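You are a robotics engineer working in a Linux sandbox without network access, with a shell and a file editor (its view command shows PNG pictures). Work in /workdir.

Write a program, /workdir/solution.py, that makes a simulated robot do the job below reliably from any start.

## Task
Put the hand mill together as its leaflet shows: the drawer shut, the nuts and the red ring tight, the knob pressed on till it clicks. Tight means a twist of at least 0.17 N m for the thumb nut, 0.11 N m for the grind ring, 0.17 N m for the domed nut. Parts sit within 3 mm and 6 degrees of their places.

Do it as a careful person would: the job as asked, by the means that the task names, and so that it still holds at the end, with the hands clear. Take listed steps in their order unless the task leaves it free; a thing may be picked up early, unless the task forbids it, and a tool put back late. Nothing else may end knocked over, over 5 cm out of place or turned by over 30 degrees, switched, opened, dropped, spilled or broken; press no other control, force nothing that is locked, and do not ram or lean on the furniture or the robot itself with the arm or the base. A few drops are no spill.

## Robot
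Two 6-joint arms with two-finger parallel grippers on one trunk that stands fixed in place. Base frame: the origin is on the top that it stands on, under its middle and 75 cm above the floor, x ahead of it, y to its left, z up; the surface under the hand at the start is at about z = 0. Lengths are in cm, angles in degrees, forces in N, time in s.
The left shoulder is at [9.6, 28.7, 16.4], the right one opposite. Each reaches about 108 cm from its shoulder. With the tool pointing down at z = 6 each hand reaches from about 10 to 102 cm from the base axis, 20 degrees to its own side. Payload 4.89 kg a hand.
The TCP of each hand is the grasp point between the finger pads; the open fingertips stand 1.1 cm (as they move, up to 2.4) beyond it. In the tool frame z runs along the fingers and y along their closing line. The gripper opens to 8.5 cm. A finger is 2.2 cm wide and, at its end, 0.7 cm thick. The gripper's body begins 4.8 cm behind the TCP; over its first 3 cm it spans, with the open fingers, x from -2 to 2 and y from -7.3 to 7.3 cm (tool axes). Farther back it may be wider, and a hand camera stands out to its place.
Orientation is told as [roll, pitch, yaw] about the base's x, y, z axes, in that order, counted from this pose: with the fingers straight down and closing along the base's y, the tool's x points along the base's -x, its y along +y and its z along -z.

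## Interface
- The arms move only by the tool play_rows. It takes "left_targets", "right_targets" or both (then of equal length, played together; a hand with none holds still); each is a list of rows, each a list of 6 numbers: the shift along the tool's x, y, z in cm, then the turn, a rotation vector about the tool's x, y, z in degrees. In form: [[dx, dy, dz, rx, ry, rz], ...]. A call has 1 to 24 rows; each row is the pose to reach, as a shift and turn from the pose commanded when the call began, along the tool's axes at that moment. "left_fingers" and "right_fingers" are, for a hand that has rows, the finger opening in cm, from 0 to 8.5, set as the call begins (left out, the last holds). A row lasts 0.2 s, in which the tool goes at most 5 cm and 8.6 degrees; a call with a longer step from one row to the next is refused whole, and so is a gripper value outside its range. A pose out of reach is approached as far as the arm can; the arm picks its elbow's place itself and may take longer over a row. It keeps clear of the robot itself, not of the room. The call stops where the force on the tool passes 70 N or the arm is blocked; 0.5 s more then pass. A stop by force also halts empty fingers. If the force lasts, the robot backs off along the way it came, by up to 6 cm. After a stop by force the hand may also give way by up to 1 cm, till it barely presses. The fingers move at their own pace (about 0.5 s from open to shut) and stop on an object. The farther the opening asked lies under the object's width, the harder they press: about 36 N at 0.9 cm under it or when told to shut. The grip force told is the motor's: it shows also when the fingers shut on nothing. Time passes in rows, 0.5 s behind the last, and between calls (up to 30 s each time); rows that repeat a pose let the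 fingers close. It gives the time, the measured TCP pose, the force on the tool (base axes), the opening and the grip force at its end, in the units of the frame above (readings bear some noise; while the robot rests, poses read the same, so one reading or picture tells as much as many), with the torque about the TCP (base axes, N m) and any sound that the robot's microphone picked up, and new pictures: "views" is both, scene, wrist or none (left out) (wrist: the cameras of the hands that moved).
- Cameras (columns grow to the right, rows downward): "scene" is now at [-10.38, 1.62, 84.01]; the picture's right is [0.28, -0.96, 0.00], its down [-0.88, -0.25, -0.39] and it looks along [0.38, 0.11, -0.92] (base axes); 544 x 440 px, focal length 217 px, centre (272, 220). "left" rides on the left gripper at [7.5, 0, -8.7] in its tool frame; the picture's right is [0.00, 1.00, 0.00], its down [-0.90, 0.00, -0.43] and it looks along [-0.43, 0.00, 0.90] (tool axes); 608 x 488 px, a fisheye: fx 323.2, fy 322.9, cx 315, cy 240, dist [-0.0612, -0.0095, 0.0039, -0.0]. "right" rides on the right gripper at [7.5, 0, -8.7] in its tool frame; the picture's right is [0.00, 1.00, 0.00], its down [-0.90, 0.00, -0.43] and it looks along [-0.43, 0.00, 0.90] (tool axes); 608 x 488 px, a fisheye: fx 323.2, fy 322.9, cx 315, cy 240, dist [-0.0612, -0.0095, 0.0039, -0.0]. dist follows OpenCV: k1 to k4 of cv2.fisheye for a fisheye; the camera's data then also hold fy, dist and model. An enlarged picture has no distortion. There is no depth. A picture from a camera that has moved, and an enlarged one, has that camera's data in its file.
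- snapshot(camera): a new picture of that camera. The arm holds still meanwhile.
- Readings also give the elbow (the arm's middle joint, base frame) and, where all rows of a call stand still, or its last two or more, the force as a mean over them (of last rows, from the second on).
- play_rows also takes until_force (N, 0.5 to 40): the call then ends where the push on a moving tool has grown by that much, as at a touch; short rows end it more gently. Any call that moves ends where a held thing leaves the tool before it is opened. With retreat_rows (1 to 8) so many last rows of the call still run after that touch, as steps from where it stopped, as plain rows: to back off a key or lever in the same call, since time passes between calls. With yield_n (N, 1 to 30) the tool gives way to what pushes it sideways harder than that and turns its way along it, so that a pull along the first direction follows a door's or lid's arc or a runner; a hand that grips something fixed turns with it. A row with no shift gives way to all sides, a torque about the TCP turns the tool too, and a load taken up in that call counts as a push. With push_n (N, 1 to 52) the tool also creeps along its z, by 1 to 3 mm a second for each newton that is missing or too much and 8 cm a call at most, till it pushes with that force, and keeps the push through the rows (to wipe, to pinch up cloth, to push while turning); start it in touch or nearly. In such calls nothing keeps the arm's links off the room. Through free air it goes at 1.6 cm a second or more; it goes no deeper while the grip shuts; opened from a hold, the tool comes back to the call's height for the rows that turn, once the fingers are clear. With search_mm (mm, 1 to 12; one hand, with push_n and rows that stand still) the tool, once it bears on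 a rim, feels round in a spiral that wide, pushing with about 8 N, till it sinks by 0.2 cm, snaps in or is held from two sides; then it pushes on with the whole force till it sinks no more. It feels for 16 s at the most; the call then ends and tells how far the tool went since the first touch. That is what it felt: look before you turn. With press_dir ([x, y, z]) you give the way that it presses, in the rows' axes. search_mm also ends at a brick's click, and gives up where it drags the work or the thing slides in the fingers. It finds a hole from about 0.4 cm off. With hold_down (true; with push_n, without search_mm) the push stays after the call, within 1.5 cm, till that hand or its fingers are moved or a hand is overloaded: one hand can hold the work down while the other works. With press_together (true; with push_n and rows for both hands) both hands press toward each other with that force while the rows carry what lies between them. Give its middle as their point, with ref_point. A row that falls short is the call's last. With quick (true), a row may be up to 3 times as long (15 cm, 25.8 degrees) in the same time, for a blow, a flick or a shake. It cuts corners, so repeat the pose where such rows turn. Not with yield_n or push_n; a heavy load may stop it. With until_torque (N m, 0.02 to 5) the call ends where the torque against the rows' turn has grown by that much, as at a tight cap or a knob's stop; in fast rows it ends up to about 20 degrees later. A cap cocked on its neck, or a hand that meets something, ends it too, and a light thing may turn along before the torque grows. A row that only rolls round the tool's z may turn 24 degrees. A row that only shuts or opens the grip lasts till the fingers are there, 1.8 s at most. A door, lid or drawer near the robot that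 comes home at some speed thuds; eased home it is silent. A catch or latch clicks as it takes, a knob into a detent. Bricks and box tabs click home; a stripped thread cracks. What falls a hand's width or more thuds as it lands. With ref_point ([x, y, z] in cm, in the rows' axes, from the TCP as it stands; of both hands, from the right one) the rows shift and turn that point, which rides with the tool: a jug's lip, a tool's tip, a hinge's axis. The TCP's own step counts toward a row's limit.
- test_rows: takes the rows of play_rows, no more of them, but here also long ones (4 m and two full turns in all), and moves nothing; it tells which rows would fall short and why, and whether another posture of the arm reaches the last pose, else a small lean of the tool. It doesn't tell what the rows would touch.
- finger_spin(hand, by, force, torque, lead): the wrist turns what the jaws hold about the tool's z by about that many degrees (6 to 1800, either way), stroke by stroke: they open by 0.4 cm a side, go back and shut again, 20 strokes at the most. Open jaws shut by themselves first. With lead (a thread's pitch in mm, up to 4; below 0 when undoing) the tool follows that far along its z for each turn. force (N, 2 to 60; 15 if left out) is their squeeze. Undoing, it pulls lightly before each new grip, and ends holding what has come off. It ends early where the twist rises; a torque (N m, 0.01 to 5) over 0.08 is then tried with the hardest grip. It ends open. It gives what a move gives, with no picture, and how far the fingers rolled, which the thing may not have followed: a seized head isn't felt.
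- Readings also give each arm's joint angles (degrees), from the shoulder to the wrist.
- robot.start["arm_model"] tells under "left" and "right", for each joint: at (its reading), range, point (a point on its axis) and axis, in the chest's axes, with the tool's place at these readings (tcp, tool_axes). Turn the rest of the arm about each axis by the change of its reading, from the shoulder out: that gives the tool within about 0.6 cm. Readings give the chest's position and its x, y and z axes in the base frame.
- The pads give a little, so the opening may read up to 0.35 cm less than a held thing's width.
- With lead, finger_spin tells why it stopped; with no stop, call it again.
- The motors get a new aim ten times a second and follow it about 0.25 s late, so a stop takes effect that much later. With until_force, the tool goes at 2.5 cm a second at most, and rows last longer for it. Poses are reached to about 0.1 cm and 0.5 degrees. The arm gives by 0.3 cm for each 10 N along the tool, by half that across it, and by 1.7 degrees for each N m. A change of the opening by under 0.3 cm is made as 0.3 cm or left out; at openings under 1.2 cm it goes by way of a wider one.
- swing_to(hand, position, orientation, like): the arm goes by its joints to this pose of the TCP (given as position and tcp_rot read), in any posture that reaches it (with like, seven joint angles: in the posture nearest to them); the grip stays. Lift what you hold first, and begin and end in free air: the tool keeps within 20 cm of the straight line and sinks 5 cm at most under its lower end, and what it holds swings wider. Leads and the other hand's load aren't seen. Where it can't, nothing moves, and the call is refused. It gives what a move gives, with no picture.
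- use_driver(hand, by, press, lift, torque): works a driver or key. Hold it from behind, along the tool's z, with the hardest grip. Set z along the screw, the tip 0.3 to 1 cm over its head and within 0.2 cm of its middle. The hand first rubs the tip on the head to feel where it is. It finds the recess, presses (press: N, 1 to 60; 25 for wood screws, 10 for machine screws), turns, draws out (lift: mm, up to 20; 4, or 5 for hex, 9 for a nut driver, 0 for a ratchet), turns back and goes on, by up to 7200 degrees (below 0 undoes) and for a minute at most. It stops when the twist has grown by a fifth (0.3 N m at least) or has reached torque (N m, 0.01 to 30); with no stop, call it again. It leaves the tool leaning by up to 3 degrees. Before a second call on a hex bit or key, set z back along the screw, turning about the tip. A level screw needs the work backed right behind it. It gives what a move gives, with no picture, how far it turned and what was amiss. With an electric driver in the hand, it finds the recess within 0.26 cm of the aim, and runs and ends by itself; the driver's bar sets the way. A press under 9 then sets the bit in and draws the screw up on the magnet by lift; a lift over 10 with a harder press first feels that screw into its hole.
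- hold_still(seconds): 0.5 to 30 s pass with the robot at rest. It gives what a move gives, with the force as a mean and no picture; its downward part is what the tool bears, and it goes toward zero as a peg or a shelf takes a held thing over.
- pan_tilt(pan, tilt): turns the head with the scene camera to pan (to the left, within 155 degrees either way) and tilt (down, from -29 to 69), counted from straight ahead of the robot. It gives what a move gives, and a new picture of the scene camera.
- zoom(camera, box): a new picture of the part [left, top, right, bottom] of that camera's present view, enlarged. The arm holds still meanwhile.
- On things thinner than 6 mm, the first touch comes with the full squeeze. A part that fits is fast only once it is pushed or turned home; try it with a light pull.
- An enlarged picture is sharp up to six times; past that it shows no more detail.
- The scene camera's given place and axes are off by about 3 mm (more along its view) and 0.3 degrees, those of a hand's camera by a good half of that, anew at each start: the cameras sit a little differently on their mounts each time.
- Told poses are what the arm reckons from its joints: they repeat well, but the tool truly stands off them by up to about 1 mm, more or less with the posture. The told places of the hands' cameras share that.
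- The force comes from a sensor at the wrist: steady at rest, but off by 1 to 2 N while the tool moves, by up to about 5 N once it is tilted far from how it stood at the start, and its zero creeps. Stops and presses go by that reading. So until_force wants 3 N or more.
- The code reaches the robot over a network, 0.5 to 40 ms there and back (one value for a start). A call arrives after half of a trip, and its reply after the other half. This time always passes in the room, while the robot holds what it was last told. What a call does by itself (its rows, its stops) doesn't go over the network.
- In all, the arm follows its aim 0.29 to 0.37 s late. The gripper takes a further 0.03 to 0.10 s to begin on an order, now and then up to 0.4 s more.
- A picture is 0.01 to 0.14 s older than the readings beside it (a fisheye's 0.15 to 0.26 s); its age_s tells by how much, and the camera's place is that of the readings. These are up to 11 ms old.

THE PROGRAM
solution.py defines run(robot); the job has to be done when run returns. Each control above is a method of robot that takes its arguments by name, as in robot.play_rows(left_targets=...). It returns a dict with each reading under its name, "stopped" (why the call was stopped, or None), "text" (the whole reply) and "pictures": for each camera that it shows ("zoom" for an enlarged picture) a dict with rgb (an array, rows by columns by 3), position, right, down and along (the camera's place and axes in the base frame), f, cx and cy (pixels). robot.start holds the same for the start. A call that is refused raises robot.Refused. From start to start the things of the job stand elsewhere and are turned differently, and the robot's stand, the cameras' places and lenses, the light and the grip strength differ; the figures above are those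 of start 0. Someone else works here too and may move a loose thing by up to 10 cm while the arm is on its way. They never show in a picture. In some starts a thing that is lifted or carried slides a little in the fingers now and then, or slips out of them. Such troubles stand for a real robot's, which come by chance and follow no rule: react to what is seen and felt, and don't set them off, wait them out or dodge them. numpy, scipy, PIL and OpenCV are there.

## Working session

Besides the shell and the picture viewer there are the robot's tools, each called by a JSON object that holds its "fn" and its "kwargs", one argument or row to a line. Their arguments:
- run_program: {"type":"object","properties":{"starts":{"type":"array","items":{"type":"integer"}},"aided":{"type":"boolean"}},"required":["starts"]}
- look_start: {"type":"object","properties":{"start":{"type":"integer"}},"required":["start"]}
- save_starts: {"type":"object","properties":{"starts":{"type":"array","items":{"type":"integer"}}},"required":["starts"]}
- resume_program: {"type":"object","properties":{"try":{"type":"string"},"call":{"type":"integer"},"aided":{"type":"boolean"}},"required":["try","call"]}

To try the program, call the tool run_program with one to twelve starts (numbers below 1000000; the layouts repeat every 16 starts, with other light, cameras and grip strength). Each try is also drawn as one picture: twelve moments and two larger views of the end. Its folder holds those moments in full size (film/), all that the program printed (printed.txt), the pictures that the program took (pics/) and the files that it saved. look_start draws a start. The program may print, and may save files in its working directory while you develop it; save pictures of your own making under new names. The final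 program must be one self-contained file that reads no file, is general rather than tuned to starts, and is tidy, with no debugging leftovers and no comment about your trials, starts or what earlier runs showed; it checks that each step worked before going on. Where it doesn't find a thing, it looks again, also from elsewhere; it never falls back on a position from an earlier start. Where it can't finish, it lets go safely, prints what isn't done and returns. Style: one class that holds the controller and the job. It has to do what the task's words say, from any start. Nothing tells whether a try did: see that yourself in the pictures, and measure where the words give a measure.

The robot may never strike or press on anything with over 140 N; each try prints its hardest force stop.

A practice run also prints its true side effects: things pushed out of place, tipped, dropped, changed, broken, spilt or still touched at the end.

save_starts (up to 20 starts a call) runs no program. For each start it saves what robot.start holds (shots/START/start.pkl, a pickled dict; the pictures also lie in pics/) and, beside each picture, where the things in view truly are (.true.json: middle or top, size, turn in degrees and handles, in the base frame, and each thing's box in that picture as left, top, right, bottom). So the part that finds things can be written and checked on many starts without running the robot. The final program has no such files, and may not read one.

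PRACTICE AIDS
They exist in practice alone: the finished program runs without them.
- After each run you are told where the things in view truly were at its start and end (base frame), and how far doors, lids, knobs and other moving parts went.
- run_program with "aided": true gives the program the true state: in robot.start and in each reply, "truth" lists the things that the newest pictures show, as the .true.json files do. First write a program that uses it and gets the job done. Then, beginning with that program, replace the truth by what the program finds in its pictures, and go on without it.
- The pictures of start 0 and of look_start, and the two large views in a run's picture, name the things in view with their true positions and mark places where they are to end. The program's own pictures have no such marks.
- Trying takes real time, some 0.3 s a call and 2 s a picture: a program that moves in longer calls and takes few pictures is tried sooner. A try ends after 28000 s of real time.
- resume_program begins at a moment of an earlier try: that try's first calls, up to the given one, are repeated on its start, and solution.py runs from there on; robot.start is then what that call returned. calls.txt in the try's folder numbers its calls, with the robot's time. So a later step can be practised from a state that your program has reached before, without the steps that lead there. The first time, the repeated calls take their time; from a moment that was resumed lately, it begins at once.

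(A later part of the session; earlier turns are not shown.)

```bash
cd /workdir && wc -l src/*.py && df -h . | tail -1
```

```text
   247 src/00_head.py
   116 src/03_arm.py
   194 src/05_things.py
   175 src/10_robot.py
   231 src/20_fit.py
   166 src/25_find.py
   122 src/30_survey.py
   176 src/40_grip.py
   190 src/50_mount.py
   213 src/55_screw.py
   141 src/60_job.py
  1971 total
/dev/vda        252G   11G   71G  14% /
```

```bash
cd /workdir && cat src/00_head.py src/03_arm.py src/05_things.py
```

```text
"""Assembles the hand mill: drawer, spindle, burrs, hopper, bridge, nuts, ring, spring, collar, crank, knob.

Every thing is modelled as a few convex solids. The same solids are matched to the edges in the
pictures, tell what hides what, and keep the arms clear. Lengths are in cm, angles in degrees.
"""
import functools
import itertools
from types import SimpleNamespace as Record

import cv2
import numpy as np
from scipy.spatial import ConvexHull, cKDTree
from scipy.spatial.transform import Rotation

X, Y, Z = np.eye(3)
HANDS = ("left", "right")
inverse = np.linalg.inv


# ------------------------------------------------------------------ poses and cameras
def unit(v):
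    v = np.asarray(v, float)
    return v / (np.linalg.norm(v, axis=-1, keepdims=True) + 1e-12)


def dot(a, b):
    return (a * b).sum(-1)


def frame(place=(0, 0, 0), turn=(0, 0, 0)):
    """A 4 x 4 pose from a place and a rotation vector or matrix."""
    pose = np.eye(4)
    pose[:3, 3] = place
    pose[:3, :3] = turn if np.ndim(turn) == 2 else Rotation.from_rotvec(turn, degrees=True).as_matrix()
    return pose


def carry(pose, points):
    return np.asarray(points, float) @ pose[:3, :3].T + pose[:3, 3]


def shifted(pose, by):
    return frame(by) @ pose


def turned(pose, turn, about):
    return frame(about, turn) @ frame(-np.asarray(about, float)) @ pose


def turn_of(pose):
    return Rotation.from_matrix(pose[:3, :3]).as_rotvec(degrees=True)


def between(start, end, share):
    step = inverse(start) @ end
    return start @ frame(share * step[:3, 3], share * turn_of(step))


def gap(one, two):
    """How far two poses are apart, in cm and in degrees."""
    step = inverse(one) @ two
    return np.linalg.norm(step[:3, 3]), np.linalg.norm(turn_of(step))


def line(start, end, step=4.0, turn=7.0):
    count = int(np.divide(gap(start, end), (step, turn)).max()) + 1
    return np.array([between(start, end, (k + 1) / count) for k in range(count)])


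def yaw_of(pose):
    return np.degrees(np.arctan2(pose[1, 0], pose[0, 0]))


def flat(pose, height=0.0):
    """The pose set level at this height."""
    return frame((*pose[:2, 3], height), yaw_of(pose) * Z)


def angle(a, b):
    return np.degrees(np.arccos(np.clip(dot(unit(a), unit(b)), -1, 1)))


def wrap(degrees, period=360):
    return (degrees + period / 2) % period - period / 2


def heading(degrees):
    a = np.radians(degrees)
    return np.stack([np.cos(a), np.sin(a), np.zeros_like(a)], -1)


def hand_pose(place, yaw, lean=0.0):
    """The tool pointing down, its camera behind it as seen along yaw, leant about the closing line."""
    return frame(place, yaw * Z) @ frame(turn=(180 + lean) * Y)


def project(view, points):
    q = (points - view.pose[:3, 3]) @ view.pose[:3, :3]
    if view.dist is None:
        gain = 1 / np.maximum(q[..., 2], 1e-3)
    else:
        r = np.hypot(q[..., 0], q[..., 1]) + 1e-9
        t = np.arctan2(r, q[..., 2])
        gain = t * np.polyval([*view.dist[::-1], 1], np.minimum(t, 1.3) ** 2) / r
    return view.centre + view.f * q[..., :2] * gain[..., None]


def sight(view, pixels):
    """Unit rays through these pixels."""
    xy = (np.asarray(pixels, float) - view.centre) / view.f
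    r = np.linalg.norm(xy, axis=-1, keepdims=True) + 1e-9
    t = np.arctan(r)
    for _ in range(0 if view.dist is None else 8):
        t = r / np.polyval([*view.dist[::-1], 1], np.minimum(t, 1.3) ** 2)
    return np.concatenate([xy / r * np.sin(t), np.cos(t)], -1) @ view.pose[:3, :3].T


def at_height(view, pixels, z):
    rays, eye = sight(view, pixels), view.pose[:3, 3]
    return eye + rays * ((z - eye[2]) / np.minimum(rays[..., 2:], -1e-3))


def sample(image, pixels):
    pixels = np.asarray(pixels - 0.5, np.float32)
    return cv2.remap(image, pixels[..., 0], pixels[..., 1], cv2.INTER_LINEAR, borderMode=cv2.BORDER_REPLICATE)


def grid_round(middle, span, step):
    """Points on the table within the span of the middle, along x and y."""
    xs, ys = (m + np.arange(-(s // step), s // step + 1) * step for m, s in zip(middle, np.broadcast_to(span, 2)))
    return np.stack(np.meshgrid(xs, ys, [0]), -1).reshape(-1, 3)


def ramp(value, low, high):
    return np.clip((value - low) / (high - low), 0, 1)


# ------------------------------------------------------------------ solids
def solid(paint, corners, edges, skin, cloud, pose=np.eye(4)):
    """Edge rows: point, step along the edge, normals of both faces, sharp. Skin rows: point, normal, area.
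    The cloud covers the surface densely."""
    def posed(rows):
        rows = np.array(rows, float)
        vectors = rows[:, :-1].reshape(len(rows), -1, 3) @ pose[:3, :3].T
        vectors[:, 0] += pose[:3, 3]
        return np.column_stack([vectors.reshape(len(rows), -1), rows[:, -1]])
    corners = carry(pose, corners)
    planes = np.unique(ConvexHull(corners).equations.round(6), axis=0)
    return Record(paint=paint, corners=corners, planes=planes, edges=posed(edges), skin=posed(skin),
                  cloud=carry(pose, cloud))


def spread(low, high, step):
    count = max(1, int(abs(high - low) / step + 0.7))
    return low + (np.arange(count) + 0.5) / count * (high - low), (high - low) / count


def lathe(paint, profile, bores=(0, 0), at=(0, 0, 0), turn=(0, 0, 0)):
    """A convex turned solid. profile: (z, radius) upward; bores: the hole's radius below and above."""
    count = 48
    out, mid = heading(np.arange(count) * 360 / count), heading((np.arange(count) + 0.5) * 360 / count)
    along = np.cross(Z, out) * 2 * np.pi / count
    slopes = [-Z[[0, 2]]] + [unit([b[0] - a[0], a[1] - b[1]]) for a, b in itertools.pairwise(profile)] + [Z[[0, 2]]]
    edges, skin = [], []

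    def rows(*columns):
        return list(np.column_stack([np.broadcast_to(c, (count, np.shape(c)[-1])) for c in columns]))
    for (z, r), (a, b) in zip(profile, itertools.pairwise(slopes)):
        edges += rows(out * r + z * Z, along * r, out * a[0] + a[1] * Z, out * b[0] + b[1] * Z, [a @ b < 0.85])
    for ((z0, r0), (z1, r1)), n in zip(itertools.pairwise(profile), slopes[1:]):
        parts, step = spread(0, 1, 0.2 / np.hypot(z1 - z0, r1 - r0))
        for s in parts:
            r, z = r0 + s * (r1 - r0), z0 + s * (z1 - z0)
            rise = (out * (r1 - r0) + (z1 - z0) * Z) * step
            edges += rows(out * r + z * Z, rise, mid * n[0] + n[1] * Z, np.roll(mid, 1, 0) * n[0] + n[1] * Z, [0])
            skin += rows(out * r + z * Z, out * n[0] + n[1] * Z, [np.linalg.norm(rise[0]) * r * np.pi / 6])[::4]
    for (z, r), bore, n in zip((profile[0], profile[-1]), bores, (-Z, Z)):
        if bore:
            edges += rows(out * bore + z * Z, along * bore, n, n, [1])
        radii, step = spread(bore, r, 0.35)
        for radius in radii:
            skin += rows(out * radius + z * Z, n, [step * radius * np.pi / 6])[::4]
    corners = np.vstack([out[::3] * r + z * Z for z, r in profile])
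    return solid(paint, corners, edges, skin, [row[:3] for row in edges + skin], frame(at, turn))


def block(paint, xs, ys, zs, holes=()):
    """A box; holes: (x, y, radius) of bores along z."""
    spans, axes = np.array([xs, ys, zs], float), np.eye(3)
    step = max(0.2, np.ptp(spans, axis=1).max() / 30)
    edges, skin = [], []
    for i, j, k in ((0, 1, 2), (1, 2, 0), (2, 0, 1)):
        places, length = spread(*spans[i], step)
        for a, b in itertools.product((0, 1), repeat=2):
            start = spans[j, a] * axes[j] + spans[k, b] * axes[k]
            edges += [[*(start + s * axes[i]), *(length * axes[i]), *((2 * a - 1) * axes[j]),
                       *((2 * b - 1) * axes[k]), 1] for s in places]
        (us, du), (vs, dv) = spread(*spans[j], 2.5 * step), spread(*spans[k], 2.5 * step)
        for a, u, v in itertools.product((0, 1), us, vs):
            point = spans[i, a] * axes[i] + u * axes[j] + v * axes[k]
            if all(np.hypot(point[0] - x, point[1] - y) > r for x, y, r in holes):
                skin.append([*point, *((2 * a - 1) * axes[i]), du * dv])
    for (x, y, r), z, out in itertools.product(holes, (0, 1), heading(np.arange(0, 360, 10))):
        edges.append([*(r * out + [x, y, zs[z]]), *(np.cross(Z, out) * r * np.pi / 18), *np.tile((2 * z - 1) * Z, 2), 1])
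    grid = np.stack(np.meshgrid(*(np.linspace(a, b, int((b - a) / np.clip(0.3, step / 2, step)) + 2) for a, b in spans)), -1)
    cloud = grid[((grid == spans[:, 0]) | (grid == spans[:, 1])).any(-1)]
    for x, y, r in holes:
        cloud = cloud[np.hypot(cloud[:, 0] - x, cloud[:, 1] - y) > r]
    return solid(paint, list(itertools.product(*spans)), edges, skin, cloud)


def shape(*solids):
    corners = np.vstack([s.corners for s in solids])
    middle = (corners.min(0) + corners.max(0)) / 2
    return Record(solids=solids, corners=corners, middle=middle, size=np.linalg.norm(corners - middle, axis=1).max(),
                  planes=np.vstack([s.planes for s in solids]), edges=np.vstack([s.edges for s in solids]),
                  firsts=np.cumsum([0] + [len(s.planes) for s in solids[:-1]]),
                  skin=np.vstack([s.skin for s in solids]), cloud=np.vstack([s.cloud for s in solids]),
                  paints=np.concatenate([[s.paint] * len(s.skin) for s in solids]))


def thinned(points, count):
    """So many of the points, spread evenly, and how far the others lie from them at most."""
    picks, gaps = [], np.full(len(points), np.inf)
    while len(picks) < count:
        picks.append(points[gaps.argmax()])
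        gaps = np.minimum(gaps, np.linalg.norm(points - picks[-1], axis=1))
    return np.array(picks), gaps.max()


def distance(form, pose, points):
    """How far the points are outside the shape, at least; below 0 inside it."""
    local = (points - pose[:3, 3]) @ pose[:3, :3]
    return np.maximum.reduceat(local @ form.planes[:, :3].T + form.planes[:, 3], form.firsts, axis=-1).min(-1)


def hidden(form, pose, points, eye, margin=-0.015):
    """Which of the points the shape, grown by the margin, hides from the eye."""
    normals, offsets = form.planes[:, :3] @ pose[:3, :3].T, form.planes[:, 3] - margin
    near = (points - pose[:3, 3]) @ normals.T + offsets
    far = (eye - pose[:3, 3]) @ normals.T + offsets
    crossing = near / (near - far + 1e-12)
    enter = np.where(near > 0, np.where(far < 0, crossing, 2), 0)
    leave = np.where((near <= 0) & (far > 0), crossing, 1)
    return (np.maximum.reduceat(enter, form.firsts, axis=1) < np.minimum.reduceat(leave, form.firsts, axis=1)).any(1)


# ------------------------------------------------------------------ the arms, as balls
# The figures are those of the right arm; the left one is its mirror image.
SHOULDER = np.array([6.0, -42.0, 16.4])
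UPPER_ARM, FOREARM, WRIST_SIDE, WRIST_OUT, HAND_LENGTH = 42.5, 39.2, 13.4, 10.0, 24.2
JOINT_RANGE = np.array([[-60, -80, 12, -60, 18, -170], [150, 100, 158, 265, 162, 170]])
SHOULDER_BALLS, UPPER_BALLS = 14, 22
MIRROR = {"left": np.array([1, -1, 1, 1]), "right": np.ones(4)}
HAND_CAMERA = frame((7.535, 0, -8.705), -25.5 * Y) @ frame(turn=90 * Z)


def joints_for(hand, poses, slack=0):
    """The joint angles for these tool poses, elbow up; not a number where there are none within the range."""
    poses = np.asarray(poses) * np.outer(MIRROR[hand], MIRROR[hand])
    x, z = poses[..., :3, 0], poses[..., :3, 2]
    wrist = poses[..., :3, 3] - HAND_LENGTH * z - SHOULDER
    with np.errstate(invalid="ignore"):
        pan = np.arctan2(wrist[..., 1], wrist[..., 0]) - np.arcsin(WRIST_SIDE / np.hypot(wrist[..., 0], wrist[..., 1]))
        ahead, side = heading(np.degrees(pan)), heading(np.degrees(pan) + 90)
        out = unit(np.cross(z, side))
        end = wrist - WRIST_OUT * out
        far, high = dot(end, ahead), end[..., 2]
        elbow = np.arccos((far ** 2 + high ** 2 - UPPER_ARM ** 2 - FOREARM ** 2) / (2 * UPPER_ARM * FOREARM))
        lift = np.arctan2(far, high) - np.arctan2(FOREARM * np.sin(elbow), UPPER_ARM + FOREARM * np.cos(elbow))
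        bend = (lift + elbow + np.arctan2(out[..., 2], dot(out, ahead)) + 1.3) % (2 * np.pi) - 1.3
        roll = np.arctan2(dot(np.cross(x, out), z), -dot(x, out))
        joints = np.degrees(np.stack([pan, lift, elbow, bend, np.arccos(dot(z, side)), roll], -1))
    inside = ((joints > JOINT_RANGE[0] - slack) & (joints < JOINT_RANGE[1] + slack)).all(-1, keepdims=True)
    return np.where(inside, joints, np.nan)


def arm_at(hand, joints):
    """The tool poses at these joint angles, and the arm's balls (x, y, z, radius)."""
    pan, lift, elbow, bend, nod, roll = np.radians(np.moveaxis(joints, -1, 0))[..., None]
    ahead, side = heading(joints[..., 0]), heading(joints[..., 0] + 90)
    upper, lower, out = (np.sin(a) * ahead + np.cos(a) * Z for a in (lift, lift + elbow, lift + elbow - bend + np.pi / 2))
    z = np.sin(nod) * np.cross(side, out) + np.cos(nod) * side
    x = -np.cos(roll) * out - np.sin(roll) * np.cross(z, out)
    knee = SHOULDER + UPPER_ARM * upper
    end = knee + FOREARM * lower
    wrist = end + WRIST_SIDE * side + WRIST_OUT * out
    poses = np.zeros((*z.shape[:-1], 4, 4))
    poses[..., :3, :], poses[..., 3, 3] = np.stack([x, np.cross(z, x), z, wrist + HAND_LENGTH * z], -1), 1
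    limbs = ((SHOULDER + 0 * side, side, 0, 16.5, 6.2), (SHOULDER + 13.8 * side, upper, 3, UPPER_ARM, 5.6),
             (knee, side, 0, 16.5, 6.4), (knee + 0.7 * side, lower, 3, FOREARM, 4.6), (end, side, -2, 13, 4.4),
             (wrist, out, -12.5, 0, 4.4), (wrist, z, -2.5, 9, 4.2))
    balls = [np.concatenate([start + s * way, np.full_like(pan, radius)], -1) for start, way, low, high, radius in limbs
             for s in np.linspace(low, high, int((high - low) / 3) + 2)]
    return poses * np.outer(MIRROR[hand], MIRROR[hand]), np.stack(balls, -2) * MIRROR[hand]


def looking_at(target, far, yaw, lean):
    """The tool's pose that has the target so far off in the middle of its camera's view."""
    return hand_pose(target, yaw, lean) @ frame(-carry(HAND_CAMERA, far * unit([0, -0.08, 1])))


def fingertip(opening):
    """How far the fingertips stand beyond the TCP at this opening."""
    return np.sqrt(5.714 ** 2 - (opening / 2 - 0.49) ** 2) - 3.2045


def row_of_balls(start, end, radius, xs=(0,)):
    count = int(np.linalg.norm(np.subtract(end, start)) / radius) + 2
    return [[x, y, z, radius] for x in xs for y, z in np.linspace(start, end, count)]


@functools.cache
def gripper_balls(opening):
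    pad, tip = opening / 2, fingertip(opening)
    knuckle = np.interp(opening, (0, 4, 8.5), (5.7, 6.3, 6.45)), np.interp(opening, (0, 4, 8.5), (-6.8, -7.9, -9.3))
    half = np.array(
        row_of_balls((pad + 0.35, tip - 0.35), (pad + 0.35, tip - 3.7), 0.35, (-0.75, -0.25, 0.25, 0.75))
        + row_of_balls((pad + 0.8, tip - 1.3), (pad + 0.8, tip - 4.3), 0.65, (-0.3, 0.3))
        + row_of_balls((pad + 0.8, tip - 4.3), (pad + 2.65, tip - 5.2), 0.7, (-0.7, 0.7))
        + row_of_balls((pad + 2.65, tip - 5.2), knuckle, 0.7, (-0.7, 0.7))
        + row_of_balls((pad + 0.8, tip - 4.5), (1.3, -8), 0.7, (-1.3, 0, 1.3))
        + row_of_balls(knuckle, (3, -8.5), 0.8)
        + row_of_balls((0.6, -6), (2.6, -9), 1.2, (-0.9, 0.9)))
    body = (row_of_balls((0, -11.3), (0, -14), 3.9) + row_of_balls((-0.7, -8.7), (0.7, -8.7), 1.4, (-4.1,))
            + row_of_balls((0, -10.6), (0, -11), 1.9, (-3.8, 4.3, 6.1)) + row_of_balls((0, -9.7), (0, -10.6), 1.9, (8.1,)))
    return np.vstack([half, half * [1, -1, 1, 1], body])


def placed(poses, balls):
    centres = np.einsum("...ij,nj->...ni", poses[..., :3, :3], balls[:, :3]) + poses[..., None, :3, 3]
    return np.concatenate([centres, np.broadcast_to(balls[:, 3:], (*centres.shape[:-1], 1))], -1)


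def apart(balls, others):
    """The least gap between two sets of balls, for each posture."""
    steps = balls[..., :, None, :3] - others[..., None, :, :3]
    return (np.sqrt(dot(steps, steps)) - balls[..., :, None, 3] - others[..., None, :, 3]).min((-1, -2))


def covers(balls, points, eye, margin):
    """For each point and ball: whether the ball, grown by the margin, lies between the point and the eye."""
    rays, centres = points - eye, balls[:, :3] - eye
    lengths = np.linalg.norm(rays, axis=1, keepdims=True)
    along = rays @ centres.T / lengths
    nearest = np.clip(along, 0, lengths)
    return dot(centres, centres) - nearest * (2 * along - nearest) < (balls[:, 3] + margin) ** 2


def behind(balls, points, eye, margin):
    return covers(balls, points, eye, margin).any(1)


def strain(joints):
    """How awkward these postures are."""
    return (((joints - JOINT_RANGE.mean(0)) / np.ptp(JOINT_RANGE, axis=0) * 2) ** 4).sum(-1) * 0.6


OTHER = {"left": "right", "right": "left"}
BASES = np.array([[6, y, z, r] for y in (-42, 42) for z, r in ((2, 7.7), (8, 6.2), (14, 6.2), (19, 6.2))])
MAST = np.array([[x, 0, z, 4.6 if z < 18 else 3.6] for x, z in np.linspace((1, 1), (-13, 81), 21)])


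# ------------------------------------------------------------------ the things
# Each part's origin is the middle of its underside. The case opens toward its -y, its posts stand on its x axis.
POST, CRANK_ARM, BOARD_TOP = 5.3, 7.5, 1.4
FLOOR, BUSHING, DECK, POST_TOP, POST_TIP, SPINDLE_TIP = 0.98, 6.4, 7.2, 11.8, 13.72, 18.2
SPINDLE_STAND = frame((8.0, 5.5, 0.4))
SHAPES = {
    "case": shape(
        block("walnut", (-6.4, 6.4), (-6.4, 6.4), (0, FLOOR)),
        block("walnut", (-5.4, -4.63), (-5.4, 5.4), (FLOOR, 6.2)),
        block("walnut", (4.63, 5.4), (-5.4, 5.4), (FLOOR, 6.2)),
        block("walnut", (-4.63, 4.63), (4.63, 5.4), (FLOOR, 6.2)),
        block("walnut", (-4.63, 4.63), (-5.4, -4.63), (4.9, 6.2)),
        block("walnut", (-6.4, 6.4), (-6.4, 6.4), (6.2, DECK), [(0, 0, 2.24)]),
        *(lathe("brass", [(DECK, 0.6), (POST_TOP, 0.6)], at=(x, 0, 0)) for x in (-POST, POST)),
        *(lathe("steel", [(POST_TOP, 0.29), (13.6, 0.29), (POST_TIP, 0.2)], at=(x, 0, 0)) for x in (-POST, POST))),
    "drawer": shape(
        block("beech", (-4.13, 4.13), (-4.27, 4.5), (0, 0.42)),
        block("beech", (-4.51, -4.13), (-4.27, 4.85), (0, 3.42)),
        block("beech", (4.13, 4.51), (-4.27, 4.85), (0, 3.42)),
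        block("beech", (-4.13, 4.13), (4.5, 4.85), (0, 3.42)),
        block("beech", (-4.51, 4.51), (-4.85, -4.27), (0, 3.78)),
        lathe("brass", [(4.85, 0.24), (5.9, 0.24)], at=(0, 0, 2.02), turn=90 * X),
        lathe("brass", [(5.9, 0.79), (6.65, 0.79)], at=(0, 0, 2.02), turn=90 * X)),
    "spindle": shape(
        lathe("steel", [(0, 0.42), (0.1, 0.5), (1.0, 0.5)]),
        lathe("steel", [(1.0, 0.8), (1.2, 0.8)]),
        lathe("steel", [(1.2, 0.5), (10.9, 0.5)]),
        block("steel", (-0.35, 0.35), (-0.35, 0.35), (10.9, 11.6)),
        lathe("steel", [(11.6, 0.29), (12.65, 0.29), (12.8, 0.2)])),
    "cone": shape(lathe("ivory", [(0, 1.37), (0.86, 1.29), (1.8, 0.86)], (0.62, 0.53))),
    "burr": shape(lathe("black", [(0, 2.08), (1.8, 2.08)], (1.585, 1.69))),
    "hopper": shape(
        lathe("copper", [(0, 2.45), (1.0, 2.45)], (2.15, 0)),
        lathe("copper", [(1.0, 2.4), (3.2, 3.88), (4.2, 3.88)], (0, 3.7))),
    "bridge": shape(
        block("black", (-6.3, 6.3), (-1.2, 1.2), (0, 0.79), [(-POST, 0, 0.355), (POST, 0, 0.355), (0, 0, 0.53)]),
        lathe("steel", [(0.79, 0.825), (1.8, 0.825)], (0, 0.53))),
    "nut": shape(
        lathe("brass", [(0, 0.7), (0.42, 0.7)], (0.39, 0)),
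        lathe("brass", [(0.42, 1.06), (1.4, 1.06)], (0, 0.33))),
    "ring": shape(lathe("red", [(0, 1.675), (1.4, 1.675)], (1.01, 0.55))),
    "spring": shape(lathe("steel", [(0, 0.74), (1.2, 0.74)], (0.6, 0.6))),
    "collar": shape(lathe("white", [(0, 1.1), (0.82, 1.1)], (0.55, 0.55))),
    "crank": shape(
        lathe("black", [(0, 1.0), (0.78, 1.0)]),
        block("black", (0.8, 7.0), (-0.58, 0.58), (0, 0.78)),
        lathe("black", [(0, 0.8), (0.78, 0.8)], at=(CRANK_ARM, 0, 0)),
        lathe("steel", [(0.78, 0.3), (2.1, 0.3), (2.2, 0.22)], at=(CRANK_ARM, 0, 0)),
        block("black", (-0.374, 0.374), (-0.374, 0.374), (0, 0.78))),
    "dome": shape(
        lathe("steel", [(0, 0.7), (0.47, 0.7)], (0.39, 0)),
        lathe("steel", [(0.47, 1.17), (1.32, 1.17), (1.55, 0.75), (1.7, 0.25)])),
    "knob": shape(lathe("walnut", [(0, 0.9), (1.5, 1.32), (2.45, 1.36), (2.8, 0.9), (3.0, 0.3)], (0.38, 0))),
    "board": shape(
        block("beech", (-10.75, 10.75), (-8.5, 8.5), (0, BOARD_TOP)),
        *(lathe("beech", [(BOARD_TOP, r), (2.1, r)], at=(x, y, 0))
          for x, y, r in ((-2.7, 5.5, 0.45), (2.7, 5.5, 0.42), (-8.05, -6.0, 0.28)))),
    "leaflet": shape(block("paper", (-15.25, 15.25), (-21, 21), (0, 0.1))),
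}
# Where the fingers hold a round part: the height, and the width there.
BANDS = {"spindle": (9.3, 1.0), "cone": (0.45, 2.75), "burr": (0.9, 4.2), "hopper": (3.7, 7.8), "nut": (0.9, 2.2),
         "ring": (0.7, 3.4), "spring": (0.6, 1.5), "collar": (0.42, 2.2), "dome": (0.9, 2.35), "knob": (2.0, 2.75)}
# The parts in the leaflet's order: where each sits along the case's x, the height of its seat, how far above
# the seat it may come to rest when it is put on, and the height of the tip or hole that it has to find.
PLACES = {"spindle": (0, 5.4, 0, BUSHING), "cone": (0, 6.6, 0.5, SPINDLE_TIP), "burr": (0, 6.6, 0.1, SPINDLE_TIP),
          "hopper": (0, 7.6, 0, SPINDLE_TIP), "bridge": (0, POST_TOP, 0, SPINDLE_TIP),
          "first nut": (POST, 12.6, 0.6, POST_TIP), "second nut": (-POST, 12.6, 0.6, POST_TIP),
          "ring": (0, 12.7, 0.4, SPINDLE_TIP), "spring": (0, 14.1, 0, SPINDLE_TIP), "collar": (0, 15.25, 0, SPINDLE_TIP),
          "crank": (0, 16.25, 0.05, SPINDLE_TIP), "dome": (0, 17.0, 0.6, SPINDLE_TIP), "knob": (CRANK_ARM, 17.0, 0, 18.4)}
DRAWER_SHUT = frame((0, -0.28, FLOOR))
# The pitch of each thread, and the twist in N m that counts as tight.
THREADS = {"nut": (0.1, 0.17), "ring": (0.15, 0.11), "dome": (0.1, 0.17)}
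MAKESHIFT = 2.0
REVERSIBLE = ("spring", "collar")
# The parts in the order of search, the most striking first, with the agreement of edges to be expected of each.
CLARITY = {"spindle": 0.5, "drawer": 1.6, "hopper": 1.5, "ring": 1.0, "bridge": 0.9, "crank": 0.7, "burr": 1.3, "knob": 0.55,
           "first nut": 0.7, "second nut": 0.7, "collar": 1.2, "cone": 0.9, "dome": 0.55, "spring": 0.75}

# Colours against the table's: the logs of red / green, green / blue and brightness, then how much each varies.
PAINTS = {"walnut": (0.35, 0.27, -0.7, 0.09, 0.1, 0.6), "beech": (0.25, 0.4, -0.1, 0.08, 0.1, 0.5),
          "brass": (0.26, 0.9, -0.3, 0.14, 0.3, 0.8), "red": (0.9, 0.06, -0.4, 0.28, 0.16, 0.7),
          "copper": (0.55, 0.42, -0.7, 0.18, 0.22, 1.0), "paper": (0.03, 0.05, 0.7, 0.09, 0.1, 0.35),
          "ivory": (0.04, 0.08, 0.2, 0.08, 0.09, 0.5), "white": (0.02, 0.03, 0.45, 0.08, 0.08, 0.5),
          "steel": (0.02, 0.03, 0.1, 0.14, 0.18, 0.7), "black": (0.02, 0, -1.1, 0.12, 0.12, 0.55)}


@functools.cache
def tilts_of(kind):
    """The ways a thing may lie, as rotation vectors, the usual one first. A round part may lie on any side
    of its outline, or lean on something."""
    if kind in BANDS and kind != "spindle":
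        corners = SHAPES[kind].corners
        outline = ConvexHull(corners[np.abs(corners[:, 1]) < 1e-6][:, [0, 2]])
        sides = {round(angle(-row[:2], (0, 1))) for row in outline.equations} - {0, 180}
        leans = [tilt for tilt in (20, 40, 62, 140) if all(abs(tilt - side) > 9 for side in sides)]
        return [(tilt, 0, 0) for tilt in (0, 180, *sides, *leans) if tilt <= 90 or kind not in REVERSIBLE]
    tilts = {"leaflet": [-60 * Y], "spindle": [90 * X], "bridge": np.outer((0, 90, 165), X),
             "crank": [0 * X, 90 * X, -90 * X, 180 * unit([1, 0, 0.09])]}
    return [tuple(tilt) for tilt in tilts.get(kind, [0 * X])]


def resting(kind, tilt, yaw=0, place=(0, 0, 0)):
    """The pose with this tilt and yaw in which a thing lies on the place."""
    form, pose = SHAPES[kind], frame(turn=yaw * Z) @ frame(turn=tilt)
    return shifted(pose, np.subtract(place, [*carry(pose, form.middle)[:2], carry(pose, form.corners)[:, 2].min()]))


@functools.cache
def probes_of(kind, tilt):
    """Where to test colours: points of the skin with their normals and paints, then points just round the thing."""
    form, pose = SHAPES[kind], resting(kind, tilt)
    points, normals = carry(pose, form.skin[:, :3]), form.skin[:, 3:6] @ pose[:3, :3].T
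    weights = form.skin[:, 6] * (normals[:, 2] > -0.7) * (distance(form, pose, points + 0.05 * normals) > 0)
    for paint in set(form.paints):
        weights[form.paints == paint] /= weights[form.paints == paint].sum() ** 0.3
    random = np.random.default_rng(0)
    picks = random.choice(len(points), 70, p=weights / weights.sum())
    cloud, away = carry(pose, form.cloud), min(0.9 + 0.06 * form.size, 1.5)
    halo = random.choice(cloud, 4000) + away * heading(random.uniform(0, 360, 4000))
    halo = halo[np.argsort(-cKDTree(cloud[:, :2]).query(halo[:, :2])[0])[:40]]
    paints = [list(PAINTS).index(paint) for paint in [*form.paints[picks], *form.paints[[0] * len(halo)]]]
    return Record(points=np.vstack([points[picks], halo]) @ pose[:3, :3] + inverse(pose)[:3, 3],
                  normals=np.vstack([form.skin[picks, 3:6], np.tile(pose[2, :3], (len(halo), 1))]),
                  paints=np.array(paints), on=np.arange(len(paints)) < len(picks))


def bay_gaps(poses, points):
    """For each pose of the case: how far each point is from the case, and from the drawer's lane before it."""
    x, y, _ = np.moveaxis((points - poses[..., None, :3, 3]) @ poses[..., :3, :3], -1, 0)
    return np.array([np.maximum(abs(x), abs(y)) - 6.4, np.maximum(abs(x) - 4.5, abs(y + 12.5) - 6.1)])


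def kind_of(name):
    return name.split()[-1]


def new_thing(name, pose):
    """grip: its pose in the tool's axes while it is held; fitted: whether it sits on the mill."""
    return Record(name=name, kind=kind_of(name), form=SHAPES[kind_of(name)], pose=pose, grip=None, fitted=False)


def tilt_of(pose):
    return angle(pose[:3, 2], Z)


def tidied(kind, pose):
    """The same pose of a round part, with its x axis level and, if it is alike at both ends, its z axis upward."""
    if kind not in BANDS:
        return pose
    axis, middle = pose[:3, 2] * (-1 if kind in REVERSIBLE and pose[2, 2] < 0 else 1), SHAPES[kind].middle
    across = unit(np.cross(Z, axis) + 1e-9 * X)
    return frame(carry(pose, middle), np.column_stack([across, np.cross(axis, across), axis])) @ frame(-middle)


@functools.cache
def load_balls(kind):
    points, radius = thinned(SHAPES[kind].cloud, 70 if SHAPES[kind].size > 3 else 30)
    return np.column_stack([points, np.full(len(points), radius / 2)])


def likenesses(kind):
    """The turns that leave a part as it was."""
    turns = [frame(turn=yaw * Z) for yaw in range(0, 360, 15 if kind in BANDS else 180 if kind == "bridge" else 360)]
    return np.array(turns)


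@functools.cache
def grips_of(kind):
    """The ways to hold a part: the point between the pads, the width there, the tool's pose, and a cost.
    Those that cost MAKESHIFT or more only serve to set the part aside."""
    round_about = range(0, 360, 30)
    if kind in BANDS:
        height, width = BANDS[kind]
        spots = [(z * Z, 0, width, 0) for z in ((height, 6.5) if kind == "spindle" else [height])]
    elif kind == "case":
        spots = [((x, 0, 10.2), yaw, 1.18, 0) for x in (-POST, POST) for yaw in (90, 270)]
    elif kind == "drawer":
        spots = [((x, -2.8, 2.8), yaw, 0.38, 0) for x in (-4.32, 4.32) for yaw in (90, 270)]
        spots += [((0, y, 2.8), yaw, width, MAKESHIFT) for y, width in ((4.68, 0.35), (-4.56, 0.58)) for yaw in (0, 180)]
    elif kind == "bridge":
        spots = [((x, 0, 0.4), yaw, 2.4, 0.1 * abs(x)) for x in (0, 2.9, -2.9) for yaw in (0, 180)]
        spots += [(1.35 * Z, yaw, 1.65, MAKESHIFT) for yaw in round_about]
    else:
        spots = [((x, 0, 0.4), yaw, 1.16, 0.1 * (x - 2.6)) for x in (2.6, 4.0, 5.2) for yaw in (0, 180)]
        spots += [((CRANK_ARM, 0, 1.6), yaw, 0.6, MAKESHIFT) for yaw in round_about]
    grips = []
    for (point, yaw, width, cost), lean, depth, aside in itertools.product(
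            spots, range(-180, 180, 15), (1.3, 0.9, 0.65, 0.45, 0.2, 0.05), (0, -0.55, 0.55)):
        if (lean % 180 or not aside) and (kind in BANDS or abs(lean) <= 45):
            grips.append(Record(point=np.array(point), width=width, lean=lean, cost=cost + (1.3 - depth) + abs(aside) / 2,
                                pose=hand_pose(point, yaw, lean) @ frame((-aside, 0, depth - fingertip(width)))))
    return grips
```

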